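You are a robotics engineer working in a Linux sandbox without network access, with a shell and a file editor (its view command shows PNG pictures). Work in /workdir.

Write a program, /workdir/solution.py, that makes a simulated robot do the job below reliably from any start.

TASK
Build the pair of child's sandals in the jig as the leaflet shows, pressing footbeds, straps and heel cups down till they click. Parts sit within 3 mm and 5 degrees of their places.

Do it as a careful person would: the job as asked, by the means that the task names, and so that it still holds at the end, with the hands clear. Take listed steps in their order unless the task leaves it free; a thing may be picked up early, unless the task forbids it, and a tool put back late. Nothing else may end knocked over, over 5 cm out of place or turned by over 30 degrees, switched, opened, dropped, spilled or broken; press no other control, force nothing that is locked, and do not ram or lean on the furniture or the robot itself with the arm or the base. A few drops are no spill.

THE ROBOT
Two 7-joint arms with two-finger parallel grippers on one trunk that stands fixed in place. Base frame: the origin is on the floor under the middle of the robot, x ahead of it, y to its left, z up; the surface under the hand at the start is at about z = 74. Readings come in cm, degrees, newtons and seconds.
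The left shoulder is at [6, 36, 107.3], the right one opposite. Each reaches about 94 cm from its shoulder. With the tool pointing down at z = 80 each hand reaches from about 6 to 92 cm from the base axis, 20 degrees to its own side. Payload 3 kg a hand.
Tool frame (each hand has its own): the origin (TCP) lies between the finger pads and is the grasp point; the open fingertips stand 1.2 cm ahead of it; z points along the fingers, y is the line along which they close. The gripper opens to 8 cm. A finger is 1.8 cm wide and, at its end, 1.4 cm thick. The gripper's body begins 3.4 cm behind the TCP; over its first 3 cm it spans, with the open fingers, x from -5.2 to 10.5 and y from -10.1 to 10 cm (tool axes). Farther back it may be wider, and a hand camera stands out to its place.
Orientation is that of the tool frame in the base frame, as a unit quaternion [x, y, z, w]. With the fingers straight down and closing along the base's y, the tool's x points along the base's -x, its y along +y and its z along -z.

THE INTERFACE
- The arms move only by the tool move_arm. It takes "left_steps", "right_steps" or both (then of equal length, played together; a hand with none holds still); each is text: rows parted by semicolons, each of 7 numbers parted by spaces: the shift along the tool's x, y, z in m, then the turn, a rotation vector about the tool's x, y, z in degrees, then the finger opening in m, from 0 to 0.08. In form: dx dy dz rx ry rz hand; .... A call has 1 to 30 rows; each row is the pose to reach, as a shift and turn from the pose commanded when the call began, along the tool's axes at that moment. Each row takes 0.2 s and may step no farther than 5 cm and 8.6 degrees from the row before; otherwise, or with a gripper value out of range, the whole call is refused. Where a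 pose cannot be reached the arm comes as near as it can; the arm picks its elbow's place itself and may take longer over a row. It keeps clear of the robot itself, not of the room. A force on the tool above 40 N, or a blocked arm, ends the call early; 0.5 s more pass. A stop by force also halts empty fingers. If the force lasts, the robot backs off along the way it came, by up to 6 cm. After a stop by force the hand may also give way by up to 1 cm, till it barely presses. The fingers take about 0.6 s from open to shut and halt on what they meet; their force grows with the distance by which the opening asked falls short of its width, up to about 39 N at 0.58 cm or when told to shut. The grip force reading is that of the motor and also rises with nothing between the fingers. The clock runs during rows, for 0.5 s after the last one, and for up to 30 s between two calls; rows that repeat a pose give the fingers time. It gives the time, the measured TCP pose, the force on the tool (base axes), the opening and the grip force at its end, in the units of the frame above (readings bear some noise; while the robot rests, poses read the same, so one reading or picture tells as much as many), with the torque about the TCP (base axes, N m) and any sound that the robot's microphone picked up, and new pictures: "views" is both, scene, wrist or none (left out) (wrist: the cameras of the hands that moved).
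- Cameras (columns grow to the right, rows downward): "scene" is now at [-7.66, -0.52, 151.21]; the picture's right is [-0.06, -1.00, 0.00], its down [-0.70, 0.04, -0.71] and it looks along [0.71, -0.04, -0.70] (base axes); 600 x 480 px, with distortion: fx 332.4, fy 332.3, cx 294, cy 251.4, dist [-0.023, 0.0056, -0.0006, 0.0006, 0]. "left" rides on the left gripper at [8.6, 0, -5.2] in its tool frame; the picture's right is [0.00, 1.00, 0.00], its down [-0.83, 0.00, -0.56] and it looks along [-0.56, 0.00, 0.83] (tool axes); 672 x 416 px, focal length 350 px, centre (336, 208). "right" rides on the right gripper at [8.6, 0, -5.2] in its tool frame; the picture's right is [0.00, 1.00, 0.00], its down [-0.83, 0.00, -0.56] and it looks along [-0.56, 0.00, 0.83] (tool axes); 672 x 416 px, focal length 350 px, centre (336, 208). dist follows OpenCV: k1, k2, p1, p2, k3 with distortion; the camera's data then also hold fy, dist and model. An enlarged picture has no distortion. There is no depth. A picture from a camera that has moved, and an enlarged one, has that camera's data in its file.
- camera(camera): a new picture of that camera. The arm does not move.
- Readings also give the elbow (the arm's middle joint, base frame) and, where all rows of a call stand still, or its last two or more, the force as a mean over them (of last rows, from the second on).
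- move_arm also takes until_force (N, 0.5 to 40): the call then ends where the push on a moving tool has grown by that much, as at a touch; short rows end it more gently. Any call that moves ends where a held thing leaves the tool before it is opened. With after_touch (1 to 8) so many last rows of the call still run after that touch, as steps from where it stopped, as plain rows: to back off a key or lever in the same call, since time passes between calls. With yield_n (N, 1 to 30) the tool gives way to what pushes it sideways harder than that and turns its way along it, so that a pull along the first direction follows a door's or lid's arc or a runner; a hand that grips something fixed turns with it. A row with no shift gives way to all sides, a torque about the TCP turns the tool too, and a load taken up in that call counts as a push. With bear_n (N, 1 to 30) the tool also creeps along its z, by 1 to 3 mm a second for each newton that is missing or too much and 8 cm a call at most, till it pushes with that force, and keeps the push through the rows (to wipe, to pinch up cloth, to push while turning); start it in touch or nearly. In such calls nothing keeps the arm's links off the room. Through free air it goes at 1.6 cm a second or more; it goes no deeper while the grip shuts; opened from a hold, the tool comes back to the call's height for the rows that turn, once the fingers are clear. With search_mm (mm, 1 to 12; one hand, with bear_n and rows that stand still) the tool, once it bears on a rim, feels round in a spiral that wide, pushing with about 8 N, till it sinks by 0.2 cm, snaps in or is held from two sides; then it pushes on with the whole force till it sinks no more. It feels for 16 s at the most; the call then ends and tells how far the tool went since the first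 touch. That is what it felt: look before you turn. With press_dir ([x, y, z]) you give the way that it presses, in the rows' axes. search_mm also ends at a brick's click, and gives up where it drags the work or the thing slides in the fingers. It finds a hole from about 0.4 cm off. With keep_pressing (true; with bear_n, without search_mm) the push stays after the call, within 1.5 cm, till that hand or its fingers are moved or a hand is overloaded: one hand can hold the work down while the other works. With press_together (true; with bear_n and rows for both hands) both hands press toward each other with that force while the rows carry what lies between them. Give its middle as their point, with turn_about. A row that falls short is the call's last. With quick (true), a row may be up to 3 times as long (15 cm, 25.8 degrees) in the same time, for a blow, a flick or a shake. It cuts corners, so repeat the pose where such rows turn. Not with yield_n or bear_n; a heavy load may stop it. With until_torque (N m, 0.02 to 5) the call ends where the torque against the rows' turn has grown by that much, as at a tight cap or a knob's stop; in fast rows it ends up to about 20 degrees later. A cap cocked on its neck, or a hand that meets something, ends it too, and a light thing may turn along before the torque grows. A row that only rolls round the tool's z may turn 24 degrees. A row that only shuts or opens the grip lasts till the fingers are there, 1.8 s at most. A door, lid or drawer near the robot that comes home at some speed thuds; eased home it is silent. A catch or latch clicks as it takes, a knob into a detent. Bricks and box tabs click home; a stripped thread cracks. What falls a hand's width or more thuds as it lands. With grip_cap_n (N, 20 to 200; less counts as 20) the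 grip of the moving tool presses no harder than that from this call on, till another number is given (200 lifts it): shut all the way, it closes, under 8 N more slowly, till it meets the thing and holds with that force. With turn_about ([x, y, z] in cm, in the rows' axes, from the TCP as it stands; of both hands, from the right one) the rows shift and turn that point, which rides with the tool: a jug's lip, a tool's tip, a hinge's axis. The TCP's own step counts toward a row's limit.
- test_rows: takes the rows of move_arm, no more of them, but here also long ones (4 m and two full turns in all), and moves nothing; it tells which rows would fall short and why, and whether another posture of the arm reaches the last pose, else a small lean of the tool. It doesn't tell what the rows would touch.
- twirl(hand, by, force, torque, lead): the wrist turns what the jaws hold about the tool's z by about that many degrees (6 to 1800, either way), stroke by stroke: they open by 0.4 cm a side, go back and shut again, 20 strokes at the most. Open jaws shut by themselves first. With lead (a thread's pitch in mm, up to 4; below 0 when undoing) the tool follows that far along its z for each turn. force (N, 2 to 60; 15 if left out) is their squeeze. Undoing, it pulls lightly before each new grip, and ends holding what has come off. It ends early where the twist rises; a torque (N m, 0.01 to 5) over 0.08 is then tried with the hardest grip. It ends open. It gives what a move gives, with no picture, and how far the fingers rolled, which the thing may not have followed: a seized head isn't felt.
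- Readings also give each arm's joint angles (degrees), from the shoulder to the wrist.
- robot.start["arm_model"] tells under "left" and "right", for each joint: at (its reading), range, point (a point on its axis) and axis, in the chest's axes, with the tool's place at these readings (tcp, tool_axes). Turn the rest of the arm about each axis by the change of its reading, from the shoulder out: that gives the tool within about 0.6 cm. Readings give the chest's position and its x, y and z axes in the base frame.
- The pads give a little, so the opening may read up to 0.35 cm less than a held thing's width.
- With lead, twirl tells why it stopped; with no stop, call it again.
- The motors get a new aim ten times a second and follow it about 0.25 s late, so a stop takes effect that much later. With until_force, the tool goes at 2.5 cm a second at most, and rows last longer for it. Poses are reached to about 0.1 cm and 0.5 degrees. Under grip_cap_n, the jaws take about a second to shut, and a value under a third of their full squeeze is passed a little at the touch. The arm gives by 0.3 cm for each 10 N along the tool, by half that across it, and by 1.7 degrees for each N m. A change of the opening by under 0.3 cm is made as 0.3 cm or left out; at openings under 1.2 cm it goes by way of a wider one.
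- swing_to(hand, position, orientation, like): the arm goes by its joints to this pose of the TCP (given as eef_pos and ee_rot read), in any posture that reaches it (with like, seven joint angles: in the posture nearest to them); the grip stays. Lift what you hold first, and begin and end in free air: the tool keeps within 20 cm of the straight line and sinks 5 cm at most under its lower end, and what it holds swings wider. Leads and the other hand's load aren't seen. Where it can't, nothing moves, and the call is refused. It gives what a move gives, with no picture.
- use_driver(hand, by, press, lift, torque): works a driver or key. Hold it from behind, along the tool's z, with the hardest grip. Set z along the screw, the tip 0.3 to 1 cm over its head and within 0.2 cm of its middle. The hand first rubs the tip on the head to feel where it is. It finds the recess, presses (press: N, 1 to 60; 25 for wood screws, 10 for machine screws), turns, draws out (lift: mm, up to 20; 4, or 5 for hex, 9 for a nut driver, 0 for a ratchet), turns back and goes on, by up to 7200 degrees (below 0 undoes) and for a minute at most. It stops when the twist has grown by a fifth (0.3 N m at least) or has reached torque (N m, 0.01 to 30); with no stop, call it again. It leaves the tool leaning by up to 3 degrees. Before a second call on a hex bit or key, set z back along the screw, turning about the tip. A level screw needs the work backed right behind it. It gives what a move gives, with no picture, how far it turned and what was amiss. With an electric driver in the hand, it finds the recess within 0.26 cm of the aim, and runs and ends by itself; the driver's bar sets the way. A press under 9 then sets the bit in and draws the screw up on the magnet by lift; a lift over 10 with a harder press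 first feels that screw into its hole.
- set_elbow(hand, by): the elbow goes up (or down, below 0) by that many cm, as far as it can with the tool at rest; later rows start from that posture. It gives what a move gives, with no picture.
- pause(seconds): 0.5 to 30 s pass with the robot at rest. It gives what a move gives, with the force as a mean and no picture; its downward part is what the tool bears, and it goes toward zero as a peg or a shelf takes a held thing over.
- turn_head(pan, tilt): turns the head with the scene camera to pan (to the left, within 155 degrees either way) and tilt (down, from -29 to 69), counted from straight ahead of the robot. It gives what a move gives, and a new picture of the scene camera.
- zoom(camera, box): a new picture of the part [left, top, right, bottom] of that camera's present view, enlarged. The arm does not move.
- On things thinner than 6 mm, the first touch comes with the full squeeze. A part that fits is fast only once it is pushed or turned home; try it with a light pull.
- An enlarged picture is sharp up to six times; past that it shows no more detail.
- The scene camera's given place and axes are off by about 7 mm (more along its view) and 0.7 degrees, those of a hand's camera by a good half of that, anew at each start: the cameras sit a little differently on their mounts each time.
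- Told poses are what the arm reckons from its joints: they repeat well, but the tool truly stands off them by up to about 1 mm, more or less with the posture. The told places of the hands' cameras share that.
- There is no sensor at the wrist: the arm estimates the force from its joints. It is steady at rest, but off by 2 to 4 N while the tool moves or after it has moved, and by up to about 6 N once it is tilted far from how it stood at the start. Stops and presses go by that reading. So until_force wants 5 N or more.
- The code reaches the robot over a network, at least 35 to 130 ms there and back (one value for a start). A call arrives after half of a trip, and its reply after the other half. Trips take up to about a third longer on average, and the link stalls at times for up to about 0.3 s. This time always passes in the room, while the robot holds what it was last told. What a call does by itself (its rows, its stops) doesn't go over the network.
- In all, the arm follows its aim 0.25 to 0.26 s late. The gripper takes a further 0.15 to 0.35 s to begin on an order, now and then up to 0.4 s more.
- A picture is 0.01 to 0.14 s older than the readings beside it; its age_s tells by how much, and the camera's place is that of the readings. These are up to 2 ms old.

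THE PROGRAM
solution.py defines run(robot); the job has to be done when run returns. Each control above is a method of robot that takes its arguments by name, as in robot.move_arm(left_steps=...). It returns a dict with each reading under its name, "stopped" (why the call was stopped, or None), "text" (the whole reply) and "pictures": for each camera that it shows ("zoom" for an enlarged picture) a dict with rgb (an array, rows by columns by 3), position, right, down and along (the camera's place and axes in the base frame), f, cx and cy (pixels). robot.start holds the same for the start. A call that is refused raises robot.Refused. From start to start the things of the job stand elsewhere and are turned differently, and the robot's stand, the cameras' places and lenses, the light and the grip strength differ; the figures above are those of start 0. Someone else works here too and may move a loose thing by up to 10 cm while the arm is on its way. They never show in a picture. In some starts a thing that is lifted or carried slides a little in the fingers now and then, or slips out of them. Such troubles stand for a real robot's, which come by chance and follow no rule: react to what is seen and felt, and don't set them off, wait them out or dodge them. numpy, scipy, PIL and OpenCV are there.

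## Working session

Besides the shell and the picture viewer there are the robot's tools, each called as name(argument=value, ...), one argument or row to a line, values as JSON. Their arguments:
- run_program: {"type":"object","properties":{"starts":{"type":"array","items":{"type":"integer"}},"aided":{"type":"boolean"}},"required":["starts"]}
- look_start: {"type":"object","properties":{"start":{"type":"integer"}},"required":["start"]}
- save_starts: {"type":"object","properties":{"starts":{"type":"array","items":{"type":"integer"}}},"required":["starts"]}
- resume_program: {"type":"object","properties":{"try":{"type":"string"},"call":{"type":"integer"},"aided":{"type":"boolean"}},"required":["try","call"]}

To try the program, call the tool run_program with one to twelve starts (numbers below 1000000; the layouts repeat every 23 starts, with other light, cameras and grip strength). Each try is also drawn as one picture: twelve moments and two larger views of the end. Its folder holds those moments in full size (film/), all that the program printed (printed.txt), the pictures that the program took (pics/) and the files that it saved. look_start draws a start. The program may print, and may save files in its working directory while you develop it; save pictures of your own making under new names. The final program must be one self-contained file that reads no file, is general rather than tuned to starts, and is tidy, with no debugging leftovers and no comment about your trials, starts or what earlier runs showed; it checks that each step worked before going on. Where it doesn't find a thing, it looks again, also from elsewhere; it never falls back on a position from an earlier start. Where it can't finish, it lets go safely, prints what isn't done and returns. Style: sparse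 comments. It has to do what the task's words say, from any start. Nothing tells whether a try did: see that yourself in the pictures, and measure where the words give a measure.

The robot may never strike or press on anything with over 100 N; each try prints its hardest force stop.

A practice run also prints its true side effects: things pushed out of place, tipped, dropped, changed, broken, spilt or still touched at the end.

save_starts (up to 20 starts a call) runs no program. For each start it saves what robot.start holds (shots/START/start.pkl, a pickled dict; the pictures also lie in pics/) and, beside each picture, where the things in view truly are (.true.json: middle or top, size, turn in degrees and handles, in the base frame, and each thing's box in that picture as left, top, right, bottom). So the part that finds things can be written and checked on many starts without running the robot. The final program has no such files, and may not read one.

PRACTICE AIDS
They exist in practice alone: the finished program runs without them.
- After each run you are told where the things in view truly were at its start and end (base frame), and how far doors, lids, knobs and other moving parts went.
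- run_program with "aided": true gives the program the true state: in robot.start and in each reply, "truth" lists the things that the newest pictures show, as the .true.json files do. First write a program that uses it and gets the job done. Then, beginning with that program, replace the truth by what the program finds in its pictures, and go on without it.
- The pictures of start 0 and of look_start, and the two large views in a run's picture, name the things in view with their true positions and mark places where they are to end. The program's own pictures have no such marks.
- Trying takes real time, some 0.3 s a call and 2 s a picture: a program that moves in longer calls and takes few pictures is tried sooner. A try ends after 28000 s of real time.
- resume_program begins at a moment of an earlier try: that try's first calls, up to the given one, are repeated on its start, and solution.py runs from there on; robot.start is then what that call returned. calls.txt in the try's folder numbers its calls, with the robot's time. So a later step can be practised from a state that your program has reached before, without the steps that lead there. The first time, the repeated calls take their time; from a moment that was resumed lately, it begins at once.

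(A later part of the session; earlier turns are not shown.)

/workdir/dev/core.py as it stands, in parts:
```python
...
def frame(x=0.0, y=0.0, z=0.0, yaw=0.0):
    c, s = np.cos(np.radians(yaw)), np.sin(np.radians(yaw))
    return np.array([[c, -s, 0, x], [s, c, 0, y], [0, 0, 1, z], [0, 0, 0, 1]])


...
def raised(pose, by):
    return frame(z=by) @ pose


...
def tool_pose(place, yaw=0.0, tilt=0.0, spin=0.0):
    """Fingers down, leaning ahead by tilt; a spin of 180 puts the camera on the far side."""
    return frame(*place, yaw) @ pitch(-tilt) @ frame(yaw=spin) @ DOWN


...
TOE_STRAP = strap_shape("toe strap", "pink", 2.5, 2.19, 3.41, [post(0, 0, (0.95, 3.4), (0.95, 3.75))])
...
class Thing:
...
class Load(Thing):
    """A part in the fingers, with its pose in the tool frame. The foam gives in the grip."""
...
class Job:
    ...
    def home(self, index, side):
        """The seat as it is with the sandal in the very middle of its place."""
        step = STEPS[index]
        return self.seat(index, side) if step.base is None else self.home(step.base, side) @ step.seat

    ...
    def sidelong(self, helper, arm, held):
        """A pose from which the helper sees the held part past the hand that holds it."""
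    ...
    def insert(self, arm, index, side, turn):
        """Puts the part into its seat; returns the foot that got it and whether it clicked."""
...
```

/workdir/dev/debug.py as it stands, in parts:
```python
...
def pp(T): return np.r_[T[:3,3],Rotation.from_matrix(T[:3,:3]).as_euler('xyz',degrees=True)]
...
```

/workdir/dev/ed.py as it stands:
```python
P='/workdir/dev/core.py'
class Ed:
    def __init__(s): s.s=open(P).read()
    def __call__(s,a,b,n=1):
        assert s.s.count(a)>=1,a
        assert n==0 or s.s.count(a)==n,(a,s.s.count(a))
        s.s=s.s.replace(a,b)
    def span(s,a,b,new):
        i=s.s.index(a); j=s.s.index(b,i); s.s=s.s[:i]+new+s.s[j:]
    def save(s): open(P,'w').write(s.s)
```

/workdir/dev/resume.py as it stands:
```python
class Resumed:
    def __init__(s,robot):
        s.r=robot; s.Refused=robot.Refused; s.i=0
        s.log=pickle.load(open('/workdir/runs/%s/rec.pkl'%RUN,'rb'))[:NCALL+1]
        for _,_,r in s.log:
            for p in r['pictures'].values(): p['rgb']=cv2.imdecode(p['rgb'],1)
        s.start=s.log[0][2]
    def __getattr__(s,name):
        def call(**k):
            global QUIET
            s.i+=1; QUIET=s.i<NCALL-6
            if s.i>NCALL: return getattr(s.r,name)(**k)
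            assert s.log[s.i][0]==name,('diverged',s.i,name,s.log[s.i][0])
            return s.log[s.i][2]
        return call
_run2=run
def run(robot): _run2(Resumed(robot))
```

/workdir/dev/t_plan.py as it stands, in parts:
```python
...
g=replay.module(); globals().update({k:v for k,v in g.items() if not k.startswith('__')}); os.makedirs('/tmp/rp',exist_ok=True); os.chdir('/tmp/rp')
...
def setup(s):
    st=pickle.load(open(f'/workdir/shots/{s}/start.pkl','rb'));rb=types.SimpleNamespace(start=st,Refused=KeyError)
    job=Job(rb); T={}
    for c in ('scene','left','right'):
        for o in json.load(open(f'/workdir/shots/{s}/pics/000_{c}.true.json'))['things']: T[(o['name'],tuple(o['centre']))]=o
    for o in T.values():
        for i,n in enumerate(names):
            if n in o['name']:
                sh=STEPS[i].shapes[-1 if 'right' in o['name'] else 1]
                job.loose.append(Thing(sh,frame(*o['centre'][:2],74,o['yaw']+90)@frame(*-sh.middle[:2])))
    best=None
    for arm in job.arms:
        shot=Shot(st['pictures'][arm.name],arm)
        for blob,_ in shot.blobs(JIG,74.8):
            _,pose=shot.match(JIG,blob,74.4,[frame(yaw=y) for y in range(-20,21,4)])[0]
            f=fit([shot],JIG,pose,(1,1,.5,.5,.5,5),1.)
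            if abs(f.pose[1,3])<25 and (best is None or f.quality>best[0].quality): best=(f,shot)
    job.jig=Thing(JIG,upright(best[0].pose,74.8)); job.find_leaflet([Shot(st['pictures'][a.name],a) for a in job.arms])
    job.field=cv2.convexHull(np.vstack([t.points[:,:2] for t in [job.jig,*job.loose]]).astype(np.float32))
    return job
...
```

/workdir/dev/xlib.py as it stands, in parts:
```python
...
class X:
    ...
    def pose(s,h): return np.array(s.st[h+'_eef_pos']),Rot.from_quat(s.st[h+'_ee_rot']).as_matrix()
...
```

```bash
cd /workdir && sed -i 's/    job.field=cv2/    job.room=(min(job.room[0],job.jig.pose[1,3]-61),max(job.room[1],job.jig.pose[1,3]+60))\n    job.field=cv2/' dev/t_plan.py && python3 dev/build.py && cat > dev/t_side.py <<'E'
import sys; sys.path.insert(0,'/workdir/dev')
from t_plan import *
import t_plan
g['dbg']=lambda *a:print(*[np.round(x,2) if not isinstance(x,str) else x for x in a],end=' ')
job=setup(8); job.loose=[]
for jx,jy in (70,-5),(78,-14),(78,4):
  d=frame(jx,jy,74.8)@inv(job.jig.pose); job.leaflet.pose=d@job.leaflet.pose; job.jig.pose=frame(jx,jy,74.8)
  for arm in job.arms:
    for tilt in 0,15,25,35,45:
      for spin in 0,180:
        seat=job.home(3,arm.side); grip=tool_pose((0,0,2.4),0,tilt,spin)
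        arm.pose=raised(seat,1.6)@grip; arm.held=Load(TOE_STRAP,inv(grip),5.3,None)
        h=job.arms[arm.side>0]; print(jx,jy,arm.name,tilt,spin,end=' '); t=time.time()
        tool=job.sidelong(h,arm,Thing(TOE_STRAP,arm.pose@arm.held.pose)); print(pp(tool).round(),'%.1fs'%(time.time()-t))
E
OVER=0 python3 dev/t_side.py; (OVER=0 python3 dev/t_plan.py 0 1 2 3 4 5 6 7 8 9 10 > /tmp/p1.txt & OVER=0 python3 dev/t_plan.py 11 12 13 14 16 17 18 19 20 21 22 > /tmp/p2.txt; wait; cat /tmp/p1.txt /tmp/p2.txt)
```

```text
leaflet 665.0 [90.28 -2.61 74.    0.    0.   11.48] [99.73 -0.69 74.  ] 70 -5 left 0 0   sidelong [0.] 34 [  63.  -14.   96. -180.   25. -125.] 0.0s
70 -5 left 0 180   sidelong [0.] 34 [  63.  -14.   96. -180.   25. -125.] 0.0s
70 -5 left 15 0   sidelong [0.42 1.02 0.98 0.06] 40 [  55.  -13.  100. -180.   25. -145.] 0.1s
70 -5 left 15 180   sidelong [0.42 1.02 0.98 0.06] 40 [  55.  -13.  100. -180.   25. -145.] 0.1s
70 -5 left 25 0   sidelong [0.79 1.02 0.5  0.48 0.08] 34 [  61.  -17.   92. -180.   38. -125.] 0.1s
70 -5 left 25 180   sidelong [0.79 1.02 0.5  0.48 0.08] 34 [  61.  -17.   92. -180.   38. -125.] 0.1s
70 -5 left 35 0   sidelong [1.   1.02 0.42 0.81 0.5  0.6  0.12] 32 [ 75. -19.  91. 180.  38. -85.] 0.2s
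70 -5 left 35 180   sidelong [1.   1.02 0.42 0.81 0.5  0.6  0.12] 32 [ 75. -19.  91. 180.  38. -85.] 0.2s
70 -5 left 45 0   sidelong [1.   1.02 0.04] 34 [ 75. -18.  96. 180.  25. -85.] 0.1s
70 -5 left 45 180   sidelong [1.   1.02 0.04] 34 [ 75. -18.  96. 180.  25. -85.] 0.1s
70 -5 right 0 0   sidelong [0.] 34 [ 63.   4.  96. 180.  25. 125.] 0.0s
70 -5 right 0 180   sidelong [0.] 34 [ 63.   4.  96. 180.  25. 125.] 0.0s
70 -5 right 15 0   sidelong [0.42 1.02 0.98 0.06] 40 [ 55.   3. 100. 180.  25. 145.] 0.1s
70 -5 right 15 180   sidelong [0.42 1.02 0.98 0.06] 40 [ 55.   3. 100. 180.  25. 145.] 0.1s
70 -5 right 25 0   sidelong [0.79 1.02 0.5  0.48 0.08] 34 [ 61.   7.  92. 180.  38. 125.] 0.1s
70 -5 right 25 180   sidelong [0.79 1.02 0.5  0.48 0.08] 34 [ 61.   7.  92. 180.  38. 125.] 0.1s
70 -5 right 35 0   sidelong [1.   1.02 0.42 0.81 0.5  0.6  0.12] 32 [ 75.   9.  91. 180.  38.  85.] 0.2s
70 -5 right 35 180   sidelong [1.   1.02 0.42 0.81 0.5  0.6  0.12] 32 [ 75.   9.  91. 180.  38.  85.] 0.2s
70 -5 right 45 0   sidelong [1.   1.02 0.04] 34 [ 75.   8.  96. 180.  25.  85.] 0.1s
70 -5 right 45 180   sidelong [1.   1.02 0.04] 34 [ 75.   8.  96. 180.  25.  85.] 0.1s
78 -14 left 0 0   sidelong [0.] 34 [  71.  -23.   96. -180.   25. -125.] 0.0s
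78 -14 left 0 180   sidelong [0.] 34 [  71.  -23.   96. -180.   25. -125.] 0.0s
78 -14 left 15 0   sidelong [0.42 1.02 1.   0.06] 40 [  63.  -22.  100. -180.   25. -145.] 0.1s
78 -14 left 15 180   sidelong [0.42 1.02 1.   0.06] 40 [  63.  -22.  100. -180.   25. -145.] 0.1s
78 -14 left 25 0   sidelong [0.79 1.02 0.51 0.48 0.08] 34 [  69.  -26.   92. -180.   38. -125.] 0.1s
78 -14 left 25 180   sidelong [0.79 1.02 0.51 0.48 0.08] 34 [  69.  -26.   92. -180.   38. -125.] 0.1s
78 -14 left 35 0   sidelong [1.   1.02 0.48 0.81 0.5  0.6  0.12] 32 [ 82. -28.  91. 180.  38. -85.] 0.2s
78 -14 left 35 180   sidelong [1.   1.02 0.48 0.81 0.5  0.6  0.12] 32 [ 82. -28.  91. 180.  38. -85.] 0.2s
78 -14 left 45 0   sidelong [1.   1.02 0.04] 34 [ 82. -27.  96. 180.  25. -85.] 0.1s
78 -14 left 45 180   sidelong [1.   1.02 0.04] 34 [ 82. -27.  96. 180.  25. -85.] 0.1s
78 -14 right 0 0   sidelong [0.] 34 [ 71.  -5.  96. 180.  25. 125.] 0.0s
78 -14 right 0 180   sidelong [0.] 34 [ 71.  -5.  96. 180.  25. 125.] 0.0s
78 -14 right 15 0   sidelong [0.42 1.02 1.   0.06] 40 [ 63.  -6. 100. 180.  25. 145.] 0.1s
78 -14 right 15 180   sidelong [0.42 1.02 1.   0.06] 40 [ 63.  -6. 100. 180.  25. 145.] 0.1s
78 -14 right 25 0   sidelong [0.79 1.02 1.   0.48 0.08] 34 [ 69.  -2.  92. 180.  38. 125.] 0.1s
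78 -14 right 25 180   sidelong [0.79 1.02 1.   0.48 0.08] 34 [ 69.  -2.  92. 180.  38. 125.] 0.1s
78 -14 right 35 0   sidelong [1.   1.02 0.83 0.81 0.5  0.6  0.12] 32 [ 80.   2.  92. 180.  38.  85.] 0.2s
78 -14 right 35 180   sidelong [1.   1.02 0.83 0.81 0.5  0.6  0.12] 32 [ 80.   2.  92. 180.  38.  85.] 0.2s
78 -14 right 45 0   sidelong [1.   1.02 0.5  1.06 1.   0.72 0.12] 30 [ 80.   0.  91. 180.  38.  85.] 0.2s
78 -14 right 45 180   sidelong [1.   1.02 0.5  1.06 1.   0.72 0.12] 30 [ 80.   0.  91. 180.  38.  85.] 0.2s
78 4 left 0 0   sidelong [0.] 34 [  71.   -5.   96. -180.   25. -125.] 0.0s
78 4 left 0 180   sidelong [0.] 34 [  71.   -5.   96. -180.   25. -125.] 0.0s
78 4 left 15 0   sidelong [0.42 1.02 1.   0.06] 40 [  63.   -4.  100. -180.   25. -145.] 0.1s
78 4 left 15 180   sidelong [0.42 1.02 1.   0.06] 40 [  63.   -4.  100. -180.   25. -145.] 0.1s
78 4 left 25 0   sidelong [0.79 1.02 0.92 0.48 0.08] 34 [  69.   -8.   92. -180.   38. -125.] 0.1s
78 4 left 25 180   sidelong [0.79 1.02 0.92 0.48 0.08] 34 [  69.   -8.   92. -180.   38. -125.] 0.1s
78 4 left 35 0   sidelong [1.   1.02 0.5  0.81 0.5  0.6  0.12] 32 [ 81. -11.  92. 180.  38. -85.] 0.2s
78 4 left 35 180   sidelong [1.   1.02 0.5  0.81 0.5  0.6  0.12] 32 [ 81. -11.  92. 180.  38. -85.] 0.2s
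78 4 left 45 0   sidelong [1.   1.02 0.46 1.06 1.   0.72 0.12] 32 [ 81. -11.  92. 180.  38. -85.] 0.2s
78 4 left 45 180   sidelong [1.   1.02 0.46 1.06 1.   0.72 0.12] 32 [ 81. -11.  92. 180.  38. -85.] 0.2s
78 4 right 0 0   sidelong [0.] 34 [ 71.  13.  96. 180.  25. 125.] 0.0s
78 4 right 0 180   sidelong [0.] 34 [ 71.  13.  96. 180.  25. 125.] 0.0s
78 4 right 15 0   sidelong [0.42 1.02 1.   0.06] 40 [ 63.  12. 100. 180.  25. 145.] 0.1s
78 4 right 15 180   sidelong [0.42 1.02 1.   0.06] 40 [ 63.  12. 100. 180.  25. 145.] 0.1s
78 4 right 25 0   sidelong [0.79 1.02 0.51 0.48 0.08] 34 [ 69.  16.  92. 180.  38. 125.] 0.1s
78 4 right 25 180   sidelong [0.79 1.02 0.51 0.48 0.08] 34 [ 69.  16.  92. 180.  38. 125.] 0.1s
78 4 right 35 0   sidelong [1.   1.02 0.48 0.81 0.5  0.6  0.12] 32 [ 82.  19.  91. 180.  38.  85.] 0.2s
78 4 right 35 180   sidelong [1.   1.02 0.48 0.81 0.5  0.6  0.12] 32 [ 82.  19.  91. 180.  38.  85.] 0.2s
78 4 right 45 0   sidelong [1.   1.02 0.04] 34 [ 82.  17.  96. 180.  25.  85.] 0.1s
78 4 right 45 180   sidelong [1.   1.02 0.04] 34 [ 82.  17.  96. 180.  25.  85.] 0.1s
0 [74. -4.  1.] [ 17. -13.] 2s ouL1 ouR1 paL0 paL0 foR1 foR1 toL22 toL15 inR9 inR2 cuR1 cuR3
1 [75. -8.  0.] [15. 11.] 4s ouL1 ouR1 paL0 paL2 foR7 foR1 toL2> toL5 toR1 inR14 inR6 cuR1 cuR1
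2 [75. -1.  5.] [16. -9.] 1s ouL1 ouR3 paL0 paL0 foR1 foR1 toL12 toL2 inR3 inR3 cuR1 cuR0
3 [75.  3.  6.] [16.  4.] 1s ouL1 ouL3 paL0 paL0 foR9 foR1 toL1 toL6 inR13 inR5 cuR1 cuR1
4 [75. -6. -0.] [16.  7.] 3s ouL1 ouR1 paL0 paL1 foR5 foR1 toL4 toL2> toR1 inR10> inR1 inR2 cuR1 cuR1
5 [73. -5.  1.] [15.  5.] 1s ouL1 ouR2 paL0 paL0 foR2 foR1 toL2 toL12 inR4 inR2 cuR1 cuR5
6 [74. -2.  4.] [20. -4.] 1s ouL1 ouR1 paL0 paL0 foR1 foR1 toL1 toL10 inR1 inR2 cuR1 cuR1
7 [ 75. -10.  -4.] [14. -3.] 3s ouL2 ouR2 paL0 paL3 foR1 foR1 toL15 toL4> toR1 inR4 inR3 cuR1 cuR0
8 [75. -4.  2.] [15.  0.] 5s ouL1 ouR9 paL0 paL1 foR1 foR1 toL2> toL3 toR1 inR15 inR29 cuR1 cuR1
9 [ 76. -12.  -3.] [14.  4.] 5s ouR2 ouR1 paL0 paL6 foR3 foR1 toR19 toL12 inR8> inR1 inR2 cuR1 cuR1
10 [76. -1.  4.] [14. -2.] 1s ouL1 ouR3 paL0 paL1 foR4 foR1 toL15 toL3 inR1 inR7 cuR1 cuR0
11 [76. -7. -0.] [15.  4.] 2s ouL5 ouR1 paL0 paL3 foR3 foR1 toL6 toL4> toR1 inR1 inR2 cuR1 cuR1
12 [75.  1.  4.] [15. 10.] 3s ouL1 ouR2 paL0 paL1 foR2 foR1 toL9 toL1 inR22> inR1 inR2 cuR1 cuR1
13 [74. -9. -3.] [17.  6.] 2s ouL1 ouR2 paL0 paL2 foR1 foR1 toL6> toL5 toR1 inR1 inR5 cuR1 cuR1
14 [75. -9. -2.] [17.  5.] 2s ouL1 ouR1 paL0 paL3 foR3 foR1 toL6 toL9> toR1 inR1 inR2 cuR1 cuR2
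16 [ 73. -10.  -3.] [17.  8.] 2s ouL1 ouR3 paL0 paR0 foR4 foR1 toL5> toL5 toR1 inR1 inR2 cuR1 cuR1
17 [76. -3.  2.] [20. -2.] 2s ouL1 ouR6 paL0 paL1 foR2 foR1 toL24 toL3 inR6 inR2 cuR1 cuR1
18 [ 74. -14.  -7.] [18.  2.] 3s ouL3 ouR1 paL0 paR0 foR3 foR1 toR20 toL12 inR1 inR2 cuR1 cuR1
19 [ 76. -13.  -4.] [13.  5.] 5s ouR2 ouR19 paL1 paL7 foR1 foR1 toL10> toL14 toR1 inR5 inR2 cuR1 cuR8
20 [74. -3.  2.] [13. 10.] 2s ouL1 ouR1 paL0 paL0 foR2 foR1 toL2 toL11 inR6 inR9 cuR1 cuR1
21 [75. -2.  4.] [16. -2.] 2s ouL1 ouR3 paL0 paL0 foR3 foR1 toL12 toL2 inR14 inR3 cuR1 cuR1
22 [75.  3.  6.] [18. -1.] 2s ouL1 ouL11 paL0 paL0 foR3 foR1 toL13 toL5 inR20 inR3 cuR1 cuR1
```

```bash
cd /workdir && cat > /tmp/e2.py <<'E'
import sys; sys.path.insert(0,'/workdir/dev')
from ed import Ed
e=Ed()
e("for tilt, yaw in product((25, 38), (55, 75, 95, 35)):","for tilt, yaw in (25, 55), (36, 55), (46, 55), (25, 35), (30, 95):")
e.save()
E
python3 /tmp/e2.py && python3 dev/build.py && OVER=0 python3 dev/t_side.py | grep -v " 180   side" | head -32
```

```text
leaflet 665.0 [90.28 -2.61 74.    0.    0.   11.48] [99.73 -0.69 74.  ] 70 -5 left 0 0   sidelong [0.] 34 [  63.  -14.   96. -180.   25. -125.] 0.0s
70 -5 left 15 0   sidelong [0.42 0.02] 34 [  62.  -17.   93. -180.   36. -125.] 0.0s
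70 -5 left 25 0   sidelong [0.79 0.27 0.04] 34 [  60.  -19.   89. -180.   46. -125.] 0.1s
70 -5 left 35 0   sidelong [1.   0.48 0.04] 34 [  60.  -19.   89. -180.   46. -125.] 0.1s
70 -5 left 45 0   sidelong [1.   0.98 0.29 1.06 0.08] 34 [ 75. -19.  95. 180.  30. -85.] 0.1s
70 -5 right 0 0   sidelong [0.] 34 [ 63.   4.  96. 180.  25. 125.] 0.0s
70 -5 right 15 0   sidelong [0.42 0.02] 34 [ 62.   7.  93. 180.  36. 125.] 0.0s
70 -5 right 25 0   sidelong [0.79 0.27 0.04] 34 [ 60.   9.  89. 180.  46. 125.] 0.1s
70 -5 right 35 0   sidelong [1.   0.48 0.04] 34 [ 60.   9.  89. 180.  46. 125.] 0.1s
70 -5 right 45 0   sidelong [1.   0.98 0.29 1.06 0.08] 34 [ 75.   9.  95. 180.  30.  85.] 0.1s
78 -14 left 0 0   sidelong [0.] 34 [  71.  -23.   96. -180.   25. -125.] 0.0s
78 -14 left 15 0   sidelong [0.42 0.02] 34 [  70.  -26.   93. -180.   36. -125.] 0.0s
78 -14 left 25 0   sidelong [0.79 0.27 0.04] 34 [  68.  -28.   89. -180.   46. -125.] 0.1s
78 -14 left 35 0   sidelong [1.   0.48 0.04] 34 [  68.  -28.   89. -180.   46. -125.] 0.1s
78 -14 left 45 0   sidelong [1.   0.98 0.29 1.06 0.08] 34 [ 82. -28.  95. 180.  30. -85.] 0.1s
78 -14 right 0 0   sidelong [0.] 34 [ 71.  -5.  96. 180.  25. 125.] 0.0s
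78 -14 right 15 0   sidelong [0.42 0.02] 34 [ 70.  -2.  93. 180.  36. 125.] 0.0s
78 -14 right 25 0   sidelong [0.79 0.27 0.04] 34 [ 68.  -0.  89. 180.  46. 125.] 0.1s
78 -14 right 35 0   sidelong [1.   0.48 0.04] 34 [ 68.  -0.  89. 180.  46. 125.] 0.1s
78 -14 right 45 0   sidelong [1.   0.98 0.29 1.06 0.33] 32 [ 68.  -0.  89. 180.  46. 125.] 0.1s
78 4 left 0 0   sidelong [0.] 34 [  71.   -5.   96. -180.   25. -125.] 0.0s
78 4 left 15 0   sidelong [0.42 0.02] 34 [  70.   -8.   93. -180.   36. -125.] 0.0s
78 4 left 25 0   sidelong [0.79 0.27 0.04] 34 [  68.  -10.   89. -180.   46. -125.] 0.1s
78 4 left 35 0   sidelong [1.   0.48 0.04] 34 [  68.  -10.   89. -180.   46. -125.] 0.1s
78 4 left 45 0   sidelong [1.   0.98 0.29 1.06 0.08] 34 [ 81. -11.  95. 180.  30. -85.] 0.2s
78 4 right 0 0   sidelong [0.] 34 [ 71.  13.  96. 180.  25. 125.] 0.0s
78 4 right 15 0   sidelong [0.42 0.02] 34 [ 70.  16.  93. 180.  36. 125.] 0.0s
78 4 right 25 0   sidelong [0.79 0.27 0.04] 34 [ 68.  18.  89. 180.  46. 125.] 0.1s
78 4 right 35 0   sidelong [1.   0.48 0.04] 34 [ 68.  18.  89. 180.  46. 125.] 0.1s
78 4 right 45 0   sidelong [1.   0.98 0.29 1.06 0.08] 34 [ 82.  18.  95. 180.  30.  85.] 0.2s
```

run_program(
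  starts=[8,11,13,14,15,16],
)

```text
start 8: the program ran to its end; ended at 1052 s after 581 calls; force stops 0; side effects: none; picture: runs/020_start8/film.png
truly, at the start (base frame, cm): white left-foot outsole middle [64.3, 25.2, 74.8], turned -81.0 degrees; blue heel pad middle [68.7, 35.6, 74.8], turned -102.0 degrees; white right-foot outsole middle [68.4, 11.4, 74.8], turned -87.0 degrees; blue heel pad middle [62.8, 32.4, 74.8], turned -84.0 degrees; yellow left-foot footbed middle [66.1, -21.0, 74.6], turned -78.0 degrees; pink toe strap middle [77.3, 22.0, 75.9], turned -76.0 degrees; teal instep strap middle [81.0, -17.0, 76.4], turned -73.0 degrees; purple heel cup middle [69.3, -43.4, 75.7], turned -92.0 degrees; yellow right-foot footbed middle [70.6, -32.6, 74.6], turned -79.0 degrees; pink toe strap middle [82.9, 15.0, 75.9], turned -84.0 degrees; teal instep strap middle [92.2, -29.1, 76.4], turned -120.0 degrees; purple heel cup middle [79.9, -41.8, 75.7], turned -98.0 degrees; door lever middle [35.9, 62.6, 102.1], turned to -0.0 degrees (shut 0.0, open 40.0)
truly, at the end (base frame, cm): white left-foot outsole middle [75.2, 1.3, 75.6], turned -88.0 degrees; blue heel pad middle [70.1, 1.0, 76.2], turned -133.0 degrees; white right-foot outsole middle [75.6, -9.1, 75.6], turned -87.0 degrees; blue heel pad middle [70.4, -9.3, 76.2], turned -99.0 degrees; yellow left-foot footbed middle [75.2, 1.3, 76.4], turned -87.0 degrees; pink toe strap middle [78.9, 1.4, 78.1], turned -87.0 degrees; teal instep strap middle [74.7, 1.2, 78.6], turned -88.0 degrees; purple heel cup middle [69.2, 1.0, 77.9], turned -87.0 degrees; yellow right-foot footbed middle [75.6, -9.1, 76.4], turned -87.0 degrees; pink toe strap middle [79.2,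 -8.9, 78.1], turned 93.0 degrees; teal instep strap middle [75.0, -9.1, 78.6], turned -87.0 degrees; purple heel cup middle [69.5, -9.3, 77.9], turned -87.0 degrees; door lever middle [35.9, 62.6, 102.1], turned to -0.0 degrees (shut 0.0, open 40.0)
truly, parts that move: door lever turns from 0 (shut) to 40 (open) degrees: -0 at the start, -0 to -0 on the way, -0 at the end
TROUBLE the right hand was stopped: stopped in row 16 (right hand): the held t 242
EXAMINED toe strap [78.2, -9.2, 78.8] 3 toe strap [78.0, -9.1, 77.1, 1.7, -0.0, 2.8] 0.94 260
REVIEW []
RIGHTING 1.7 0.0 True
TROUBLE the right hand was stopped: stopped in row 12 (right hand): the held t 394
EXAMINED heel cup [74.8, -38.6, 75.3] 3 heel cup [72.8, -38.1, 74.7, 18.5, 89.1, 7.0] 0.97 413
REVIEW []
RIGHTING 89.17 5.0 False
EXAMINED heel cup [57.0, 12.1, 75.7] 3 heel cup [58.0, 12.1, 74.0, 0.2, 0.3, 2.6] 0.99 439
TROUBLE the right hand was stopped: stopped in row 22 (right hand): the held t 452
REVIEW []
  SEARCHED [-0.1, -0.0, 1.0, -0.1, -0.6, 0.3] [1.8, -7.0, 8.4]
TROUBLE the heel cup would not go in 486
REVIEW []
TROUBLE the heel cup does not lie as it seemed to 500
EXAMINED heel cup [57.7, -18.0, 75.2] 3 heel cup [58.6, -17.9, 77.5, 179.9, 0.4, 2.8] 0.97 508
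RIGHTING 179.58 90.0 False
EXAMINED heel cup [55.9, -18.2, 75.6] 3 heel cup [57.9, -18.0, 76.4, 172.7, -89.3, -170.0] 0.98 533
RIGHTING 90.72 0.0 False
REVIEW []
cpu 62 calls 581

start 11: the program ran to its end; ended at 882 s after 513 calls; force stops 0; side effects: none; picture: runs/020_start11/film.png
truly, at the start (base frame, cm): white left-foot outsole middle [68.0, 22.3, 74.8], turned -85.0 degrees; blue heel pad middle [67.6, 31.9, 74.8], turned -98.0 degrees; white right-foot outsole middle [65.4, 13.5, 74.8], turned -91.0 degrees; blue heel pad middle [85.4, 31.0, 74.8], turned -107.0 degrees; yellow left-foot footbed middle [65.6, -22.1, 74.6], turned -110.0 degrees; pink toe strap middle [84.2, 24.4, 75.9], turned -110.0 degrees; teal instep strap middle [77.8, -27.6, 76.4], turned -115.0 degrees; purple heel cup middle [78.9, -35.4, 75.7], turned -102.0 degrees; yellow right-foot footbed middle [64.3, -35.6, 74.6], turned -80.0 degrees; pink toe strap middle [84.1, 13.5, 75.9], turned -125.0 degrees; teal instep strap middle [85.5, -35.7, 76.4], turned -59.0 degrees; purple heel cup middle [81.5, -42.9, 75.7], turned -117.0 degrees; door lever middle [39.9, 61.2, 102.1], turned to -0.0 degrees (shut 0.0, open 40.0)
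truly, at the end (base frame, cm): white left-foot outsole middle [76.0, -2.4, 76.1], turned -95.0 degrees; blue heel pad middle [70.9, -1.9, 76.7], turned -134.0 degrees; white right-foot outsole middle [76.2, -12.5, 75.6], turned -90.0 degrees; yellow left-foot footbed middle [76.1, -2.3, 76.9], turned -95.0 degrees; pink toe strap middle [64.1, 8.0, 75.9], turned -90.0 degrees; teal instep strap middle [77.8, -27.6, 76.4], turned -115.0 degrees; purple heel cup middle [78.9, -35.4, 75.7], turned -102.0 degrees; yellow right-foot footbed middle [76.2, -12.5, 76.4], turned -90.0 degrees; pink toe strap middle [79.8, -12.5, 78.1], turned 90.0 degrees; teal instep strap middle [85.5, -35.7, 76.4], turned -59.0 degrees; purple heel cup middle [81.5, -42.9, 75.7], turned -117.0 degrees; door lever middle [39.9, 61.2, 102.1], turned to -0.0 degrees (shut 0.0, open 40.0)
truly, parts that move: door lever turns from 0 (shut) to 40 (open) degrees: -0 at the start, -0 to -0 on the way, -0 at the end
TROUBLE the left outsole does not lie as it seemed to 45
EXAMINED left outsole [61.7, 23.7, 74.5] 3 left outsole [62.1, 23.7, 74.0, -0.1, -0.0, 3.2] 1.0 54
TROUBLE the left footbed is not where it was 210
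REVIEW []
TROUBLE the left footbed is not where it was 249
REVIEW []
TROUBLE the left footbed is not where it was 304
REVIEW []
TROUBLE the left footbed is not where it was 325
REVIEW []
TROUBLE the left footbed is not where it was 348
REVIEW []
TROUBLE the left footbed is not where it was 371
REVIEW []
TROUBLE the left footbed is not where it was 393
REVIEW []
TROUBLE the right hand was stopped: stopped in row 18 (right hand): the held t 413
EXAMINED toe strap [58.2, -20.0, 75.5] 3 toe strap [56.5, -18.9, 75.1, 3.8, -89.6, 148.2] 0.99 433
REVIEW []
RIGHTING 89.58 0.0 False
TROUBLE the left footbed is not where it was 463
REVIEW []
TROUBLE the left footbed is not where it was 485
REVIEW []
TROUBLE the left footbed is not where it was 505
Stopped: the toe strap failed too often
Not done: the left toe strap
Not done: the left instep strap
Not done: the right instep strap
Not done: the left heel cup
Not done: the right heel cup
cpu 37 calls 513

start 13: the program ran to its end; ended at 629 s after 383 calls; force stops 0; side effects: none; picture: runs/020_start13/film.png
truly, at the start (base frame, cm): white left-foot outsole middle [63.2, 21.3, 74.8], turned -96.0 degrees; blue heel pad middle [58.5, 28.8, 74.8], turned -56.0 degrees; white right-foot outsole middle [69.6, 11.6, 74.8], turned -96.0 degrees; blue heel pad middle [76.5, 18.5, 74.8], turned -55.0 degrees; yellow left-foot footbed middle [69.5, -25.5, 74.6], turned -95.0 degrees; pink toe strap middle [82.5, 16.5, 75.9], turned -91.0 degrees; teal instep strap middle [83.5, -28.0, 76.4], turned -102.0 degrees; purple heel cup middle [62.4, -49.4, 75.7], turned -112.0 degrees; yellow right-foot footbed middle [63.2, -35.8, 74.6], turned -92.0 degrees; pink toe strap middle [81.5, 8.6, 75.9], turned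 -94.0 degrees; teal instep strap middle [88.2, -34.9, 76.4], turned -105.0 degrees; purple heel cup middle [73.3, -48.2, 75.7], turned -90.0 degrees; door lever middle [39.7, 61.0, 102.1], turned to -0.0 degrees (shut 0.0, open 40.0); sandal leaflet middle [99.6, -1.3, 87.3], turned -80.0 degrees
truly, at the end (base frame, cm): white left-foot outsole middle [73.6, -3.4, 75.6], turned -92.0 degrees; blue heel pad middle [68.4, -3.2, 76.2], turned -75.0 degrees; white right-foot outsole middle [73.2, -13.9, 75.6], turned -93.0 degrees; blue heel pad middle [68.0, -13.7, 76.2], turned -44.0 degrees; yellow left-foot footbed middle [73.6, -3.4, 76.4], turned -92.0 degrees; pink toe strap middle [77.2, -3.6, 78.1], turned -92.0 degrees; teal instep strap middle [73.0, -3.4, 78.6], turned -92.0 degrees; purple heel cup middle [67.5, -3.2, 77.9], turned -92.0 degrees; yellow right-foot footbed middle [73.2, -13.9, 76.4], turned -93.0 degrees; pink toe strap middle [76.8, -14.0, 78.1], turned 87.0 degrees; teal instep strap middle [72.6, -13.9, 78.6], turned -92.0 degrees; purple heel cup middle [67.1, -13.6, 77.9], turned -93.0 degrees; door lever middle [39.7, 61.0, 102.1], turned to -0.0 degrees (shut 0.0, open 40.0)
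truly, parts that move: door lever turns from 0 (shut) to 40 (open) degrees: -0 at the start, -0 to -0 on the way, -0 at the end
REVIEW []
cpu 19 calls 383

start 14: the program ran to its end; ended at 981 s after 528 calls; force stops 1, the hardest at 41 N; side effects: none; picture: runs/020_start14/film.png
truly, at the start (base frame, cm): white left-foot outsole middle [66.7, 20.9, 74.8], turned -97.0 degrees; blue heel pad middle [82.0, 25.6, 74.8], turned -93.0 degrees; white right-foot outsole middle [70.2, 9.5, 74.8], turned -75.0 degrees; blue heel pad middle [67.4, 28.1, 74.8], turned -93.0 degrees; yellow left-foot footbed middle [69.5, -23.8, 74.6], turned -74.0 degrees; pink toe strap middle [83.4, 16.2, 75.9], turned -102.0 degrees; teal instep strap middle [84.4, -30.1, 76.4], turned -93.0 degrees; purple heel cup middle [66.6, -47.6, 75.7], turned -99.0 degrees; yellow right-foot footbed middle [63.2, -35.3, 74.6], turned -82.0 degrees; pink toe strap middle [83.6, 6.2, 75.9], turned -75.0 degrees; teal instep strap middle [82.6, -38.9, 76.4], turned -70.0 degrees; purple heel cup middle [83.4, -50.0, 75.7], turned -78.0 degrees; door lever middle [40.1, 60.6, 102.1], turned to -0.0 degrees (shut 0.0, open 40.0)
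truly, at the end (base frame, cm): white left-foot outsole middle [74.5, -3.6, 75.6], turned -92.0 degrees; blue heel pad middle [69.0, -13.8, 76.2], turned -143.0 degrees; white right-foot outsole middle [74.2, -14.0, 75.6], turned -91.0 degrees; blue heel pad middle [69.3, -3.3, 76.2], turned -123.0 degrees; yellow left-foot footbed middle [74.5, -3.6, 76.4], turned -93.0 degrees; pink toe strap middle [78.1, -3.8, 78.1], turned -93.0 degrees; teal instep strap middle [73.9, -3.6, 78.6], turned 87.0 degrees; purple heel cup middle [68.4, -3.3, 77.9], turned -93.0 degrees; yellow right-foot footbed middle [74.2, -14.0, 76.4], turned -92.0 degrees; pink toe strap middle [77.8, -14.1, 78.1], turned -92.0 degrees; teal instep strap middle [73.6, -13.9, 78.6], turned -92.0 degrees; purple heel cup middle [68.1, -13.8, 77.9], turned -92.0 degrees; door lever middle [40.1, 60.6, 102.1], turned to -0.0 degrees (shut 0.0, open 40.0)
truly, parts that move: door lever turns from 0 (shut) to 40 (open) degrees: -0 at the start, -0 to -0 on the way, -0 at the end
TROUBLE the heel pad does not lie as it seemed to 110
EXAMINED heel pad [87.0, 23.2, 74.8] 3 heel pad [87.3, 23.1, 74.0, -0.6, -0.1, 94.9] 1.0 118
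PRESS left footbed [-0.0, 0.0, -0.2, -0.1, 0.2, -0.2]
TROUBLE the left hand was stopped: stopped in row 19 (left hand): the arm was  190
REVIEW []
TROUBLE the left hand was stopped: stopped in row 26 (left hand): the held thi 274
EXAMINED toe strap [66.8, 15.4, 74.9] 3 toe strap [67.9, 13.6, 75.2, 105.9, 89.6, -132.5] 0.97 290
REVIEW []
RIGHTING 90.11 0.0 False
  SEARCHED [-0.1, 0.0, 0.1, -0.1, -0.6, -0.0] [1.6, 1.5, -1.9]
TROUBLE the right hand was stopped: stopped in row 7 (right hand): the held th 385
EXAMINED instep strap [80.4, -29.6, 74.7] 3 instep strap [83.1, -29.6, 75.1, 52.9, 89.5, -127.3] 0.98 406
REVIEW []
RIGHTING 89.72 0.0 True
TROUBLE the right hand was stopped: stopped in row 15 (right hand): the held t 451
EXAMINED heel cup [71.2, -31.2, 75.3] 3 heel cup [69.2, -30.7, 74.6, 10.4, 89.4, -2.1] 0.99 471
REVIEW []
RIGHTING 89.46 0.0 True
  SEARCHED [-0.0, 0.0, 0.1, -0.0, -0.4, 0.2] [-2.3, -3.3, 0.4]
REVIEW []
cpu 51 calls 528

start 15: the program ran to its end; ended at 685 s after 388 calls; force stops 0; side effects: none; picture: runs/020_start15/film.png
truly, at the start (base frame, cm): white left-foot outsole middle [71.3, 18.8, 74.8], turned -90.0 degrees; blue heel pad middle [69.5, 28.0, 74.8], turned -107.0 degrees; white right-foot outsole middle [67.5, 8.7, 74.8], turned -81.0 degrees; blue heel pad middle [79.4, 29.4, 74.8], turned -116.0 degrees; yellow left-foot footbed middle [69.5, -26.8, 74.6], turned -103.0 degrees; pink toe strap middle [90.3, 19.4, 75.9], turned -75.0 degrees; teal instep strap middle [84.8, -26.5, 76.4], turned -106.0 degrees; purple heel cup middle [65.5, -48.6, 75.7], turned -100.0 degrees; yellow right-foot footbed middle [67.4, -37.8, 74.6], turned -102.0 degrees; pink toe strap middle [83.4, 6.0, 75.9], turned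 -121.0 degrees; purple heel cup middle [73.4, -52.5, 75.7], turned -120.0 degrees; door lever middle [45.1, 60.3, 102.1], turned to -0.0 degrees (shut 0.0, open 40.0)
truly, at the end (base frame, cm): white left-foot outsole middle [76.4, -5.5, 75.6], turned -94.0 degrees; blue heel pad middle [70.4, -15.5, 76.2], turned -84.0 degrees; white right-foot outsole middle [75.6, -16.0, 75.6], turned -95.0 degrees; blue heel pad middle [71.2, -5.2, 76.2], turned -150.0 degrees; yellow left-foot footbed middle [76.4, -5.5, 76.4], turned -95.0 degrees; pink toe strap middle [80.0, -5.9, 78.1], turned -95.0 degrees; teal instep strap middle [75.8, -5.5, 78.6], turned -95.0 degrees; purple heel cup middle [70.4, -5.1, 77.9], turned -95.0 degrees; yellow right-foot footbed middle [75.6, -16.0, 76.4], turned -95.0 degrees; pink toe strap middle [79.2, -16.2, 78.1], turned 85.0 degrees; teal instep strap middle [75.0, -15.9, 78.6], turned -95.0 degrees; purple heel cup middle [69.5, -15.5, 77.9], turned -95.0 degrees; door lever middle [45.1, 60.3, 102.1], turned to -0.0 degrees (shut 0.0, open 40.0)
truly, parts that move: door lever turns from 0 (shut) to 40 (open) degrees: -0 at the start, -0 to -0 on the way, -0 at the end
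  SEARCHED [-0.2, -0.1, -0.2, 0.1, 0.0, 1.4] [0.7, 0.5, 4.7]
  SEARCHED [-0.0, -0.1, 0.2, 0.7, -0.5, -1.1] [-0.1, 0.0, 2.4]
  SEARCHED [0.0, -0.1, 0.2, 1.2, -0.8, 0.1] [1.3, 2.0, 1.9]
REVIEW []
cpu 35 calls 388

start 16: the program ran to its end; ended at 682 s after 410 calls; force stops 0; side effects: none; picture: runs/020_start16/film.png
truly, at the start (base frame, cm): white left-foot outsole middle [71.5, 17.5, 74.8], turned -90.0 degrees; blue heel pad middle [60.0, 15.7, 74.8], turned -88.0 degrees; white right-foot outsole middle [69.6, 5.7, 74.8], turned -110.0 degrees; blue heel pad middle [73.9, 28.6, 74.8], turned -67.0 degrees; yellow left-foot footbed middle [61.8, -24.5, 74.6], turned -120.0 degrees; pink toe strap middle [82.8, 18.6, 75.9], turned -92.0 degrees; teal instep strap middle [77.2, -30.5, 76.4], turned -75.0 degrees; purple heel cup middle [64.8, -49.2, 75.7], turned -93.0 degrees; yellow right-foot footbed middle [66.6, -39.0, 74.6], turned -90.0 degrees; pink toe strap middle [81.6, 5.6, 75.9], turned -87.0 degrees; teal instep strap middle [78.9, -41.3, 76.4], turned -98.0 degrees; purple heel cup middle [71.6, -47.7, 75.7], turned -115.0 degrees; door lever middle [40.2, 60.1, 102.1], turned to -0.0 degrees (shut 0.0, open 40.0)
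truly, at the end (base frame, cm): white left-foot outsole middle [73.4, -4.7, 75.6], turned -94.0 degrees; blue heel pad middle [67.7, -14.9, 76.2], turned -119.0 degrees; white right-foot outsole middle [72.8, -15.2, 75.6], turned -93.0 degrees; blue heel pad middle [68.2, -4.4, 76.2], turned -91.0 degrees; yellow left-foot footbed middle [73.4, -4.7, 76.4], turned -93.0 degrees; pink toe strap middle [77.0, -4.9, 78.1], turned -94.0 degrees; teal instep strap middle [72.8, -4.7, 78.6], turned -93.0 degrees; purple heel cup middle [67.3, -4.4, 77.9], turned -93.0 degrees; yellow right-foot footbed middle [72.8, -15.2, 76.4], turned -93.0 degrees; pink toe strap middle [76.4, -15.4, 78.1], turned 87.0 degrees; teal instep strap middle [72.2, -15.1, 78.6], turned -93.0 degrees; purple heel cup middle [66.7, -14.8, 77.9], turned -93.0 degrees; door lever middle [40.2, 60.1, 102.1], turned to -0.0 degrees (shut 0.0, open 40.0)
truly, parts that move: door lever turns from 0 (shut) to 40 (open) degrees: -0 at the start, -0 to -0 on the way, -0 at the end
TROUBLE the left hand fell short 249
REVIEW []
  SEARCHED [-0.1, -0.0, 0.2, 0.6, -0.7, 0.6] [0.4, 2.2, 1.1]
REVIEW []
cpu 19 calls 410
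```

```bash
cd /workdir; grep -n -A48 "PLAN left footbed" runs/020_start11/log.txt | cut -c1-170 | head -70; grep -n "PLAN" runs/020_start11/log.txt | head -12
```

```text
66:PLAN left footbed 1 2.86 True right [-3.5, 1.45, 0.0, -0.0] 6.94 142
67-pick left footbed right [65.56, -22.18, 74.03, 0.09, 0.19, -20.22] 0.99
68-  gripped [0.03, -0.0, -0.0, -0.09, -0.2, -0.25] 0.98 4.78 -0.01
69-  grip 1 [0.03, -0.02, 0.01, 0.04, 0.11, -0.08] 1.0 40.2 4.8 -0.01 156
70-  base left outsole [-0.07, 0.03, 0.0, 0.0, 0.0, -0.02] 1.0
71-  grip 1 [0.01, -0.01, -0.07, 0.09, -1.79, 0.15] 0.95 39.8 5.59 0.01 160
72-     [163] stopped in row 14 (right hand): force
73-  in [0.03, 0.06, 0.13, 0.06, -0.18, -0.04] [0.0, -0.7, 2.0]
74-     [165] stopped in row 12 (right hand): force
75-  pressed 18 [-0.06, 0.03, 0.11] [0.9, 0.1, 2.3]
76-     [166] heard: snap | stopped in row 14 (right hand): force
77-  pressed 27 [0.04, 0.04, -0.01] [-0.1, -1.0, 4.2]
78-  centred [-0.0, -0.05, -0.02, 0.06, 0.16, -0.04] [1.3, -0.7, 2.7]
79-sits left footbed 1 [-0.22, -0.29, 0.36, -1.07, -0.02, -3.74] 0.52
80-PLAN right footbed -1 0.64 True right [-1.5, 1.45, 0.0, 180.0] 7.23 170
81-pick right footbed right [64.25, -35.61, 73.99, 0.01, 0.04, 10.31] 0.96
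82-  gripped [-0.02, -0.04, 0.03, -0.03, 0.37, -0.48] 0.96 5.15 -0.03
83-  grip 1 [-0.01, 0.0, -0.01, -0.03, -0.04, -0.02] 0.96 39.4 5.03 0.01 184
84-  base right outsole [-0.02, -0.04, 0.02, 0.02, 0.03, 0.08] 0.98
85-  grip 1 [-0.06, 0.01, -0.08, -0.01, 1.91, 0.01] 0.91 39.3 5.88 0.01 188
86-     [191] stopped in row 16 (right hand): force
87-  in [0.09, 0.03, 0.12, 0.08, -0.28, -0.17] [1.1, 0.0, 1.0]
88-     [193] heard: snap | stopped in row 11 (right hand): force
89-  pressed 18 [0.14, 0.01, -0.01] [1.2, -0.4, 1.4]
90-  centred [0.14, 0.03, 0.01, 0.08, -0.39, -0.17] [0.5, -0.8, 1.7]
91-sits right footbed -1 [0.06, 0.01, 0.03, -0.07, -0.01, 0.11] 0.9
92-PLAN toe strap 1 6.2 True left [0.1, 2.54, 20.0, 0.0] 6.62 197
93-pick toe strap left [84.23, 24.46, 73.95, -0.01, -0.07, 160.32] 0.91
94-  gripped [0.03, 0.02, -0.01, -0.25, -0.05, -0.12] 0.96 3.67 -0.0
95-  grip 1 [0.01, -0.03, -0.01, 0.01, -0.99, 0.09] 0.9 18.9 5.17 0.0 210
96-  base left footbed [0.2, -0.18, 0.02, 0.0, 0.01, -0.29] 0.18
97-TROUBLE the left footbed is not where it was 210
98-  grip 1 [0.03, 0.0, 0.03, -0.0, -0.52, -0.0] 0.9 18.19 5.17 -0.0 213
99-     [215] stopped in row 10 (left hand): force
100-REVIEW []
101-PLAN toe strap -1 3.8 False left [0.08, 2.49, 15.0, 0.0] 6.62 218
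102-pick toe strap left [84.17, 13.52, 73.93, 0.03, 0.01, 144.59] 0.92
103-  gripped [0.01, 0.01, -0.01, 0.11, -0.34, 0.14] 0.9 3.68 0.0
104-  grip 1 [0.02, 0.01, -0.03, 0.01, -0.85, -0.07] 0.87 12.86 3.68 -0.0 230
105-     [232] stopped in row 10 (left hand): force
106-PLAN toe strap 1 3.42 True right [-0.08, 2.49, -15.0, -0.0] 6.62 234
107-pick toe strap right [57.99, 17.97, 74.03, -0.01, 0.17, -0.14] 0.98
108-  gripped [-0.08, 0.0, -0.01, 0.3, -0.28, -0.39] 0.98 3.69 -0.0
109-  grip 1 [0.01, -0.01, -0.02, 0.05, 0.47, 0.14] 0.98 11.15 5.17 0.01 249
110-  base left footbed [0.17, 0.04, 0.0, -0.0, -0.0, -0.22] 0.12
111-TROUBLE the left footbed is not where it was 249
112-  grip 1 [0.05, -0.02, 0.0, 0.0, -0.3, 0.01] 0.94 10.48 5.17 0.0 252
113-     [254] stopped in row 11 (right hand): force
114-REVIEW []
18:PLAN left outsole 1 4.85 True left [-1.55, 1.56, 10.0, 180.0] 7.23 40
22:PLAN left outsole 1 1.84 True left [-1.55, 1.56, 10.0, 180.0] 7.23 54
33:PLAN right outsole -1 0.97 True right [-1.5, 1.42, 0.0, -0.0] 7.23 75
44:PLAN heel pad 1 0.03 True left [0.0, 1.82, 0.0, -0.0] 3.4 99
55:PLAN heel pad -1 2.71 True left [0.08, 2.01, 15.0, 0.0] 3.4 121
66:PLAN left footbed 1 2.86 True right [-3.5, 1.45, 0.0, -0.0] 6.94 142
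80:PLAN right footbed -1 0.64 True right [-1.5, 1.45, 0.0, 180.0] 7.23 170
92:PLAN toe strap 1 6.2 True left [0.1, 2.54, 20.0, 0.0] 6.62 197
101:PLAN toe strap -1 3.8 False left [0.08, 2.49, 15.0, 0.0] 6.62 218
106:PLAN toe strap 1 3.42 True right [-0.08, 2.49, -15.0, -0.0] 6.62 234
115:PLAN toe strap -1 1.07 True right [0.03, 2.37, 5.0, -0.0] 6.62 257
137:PLAN toe strap 1 3.39 True right [-0.08, 2.49, 15.0, 180.0] 6.62 290
```

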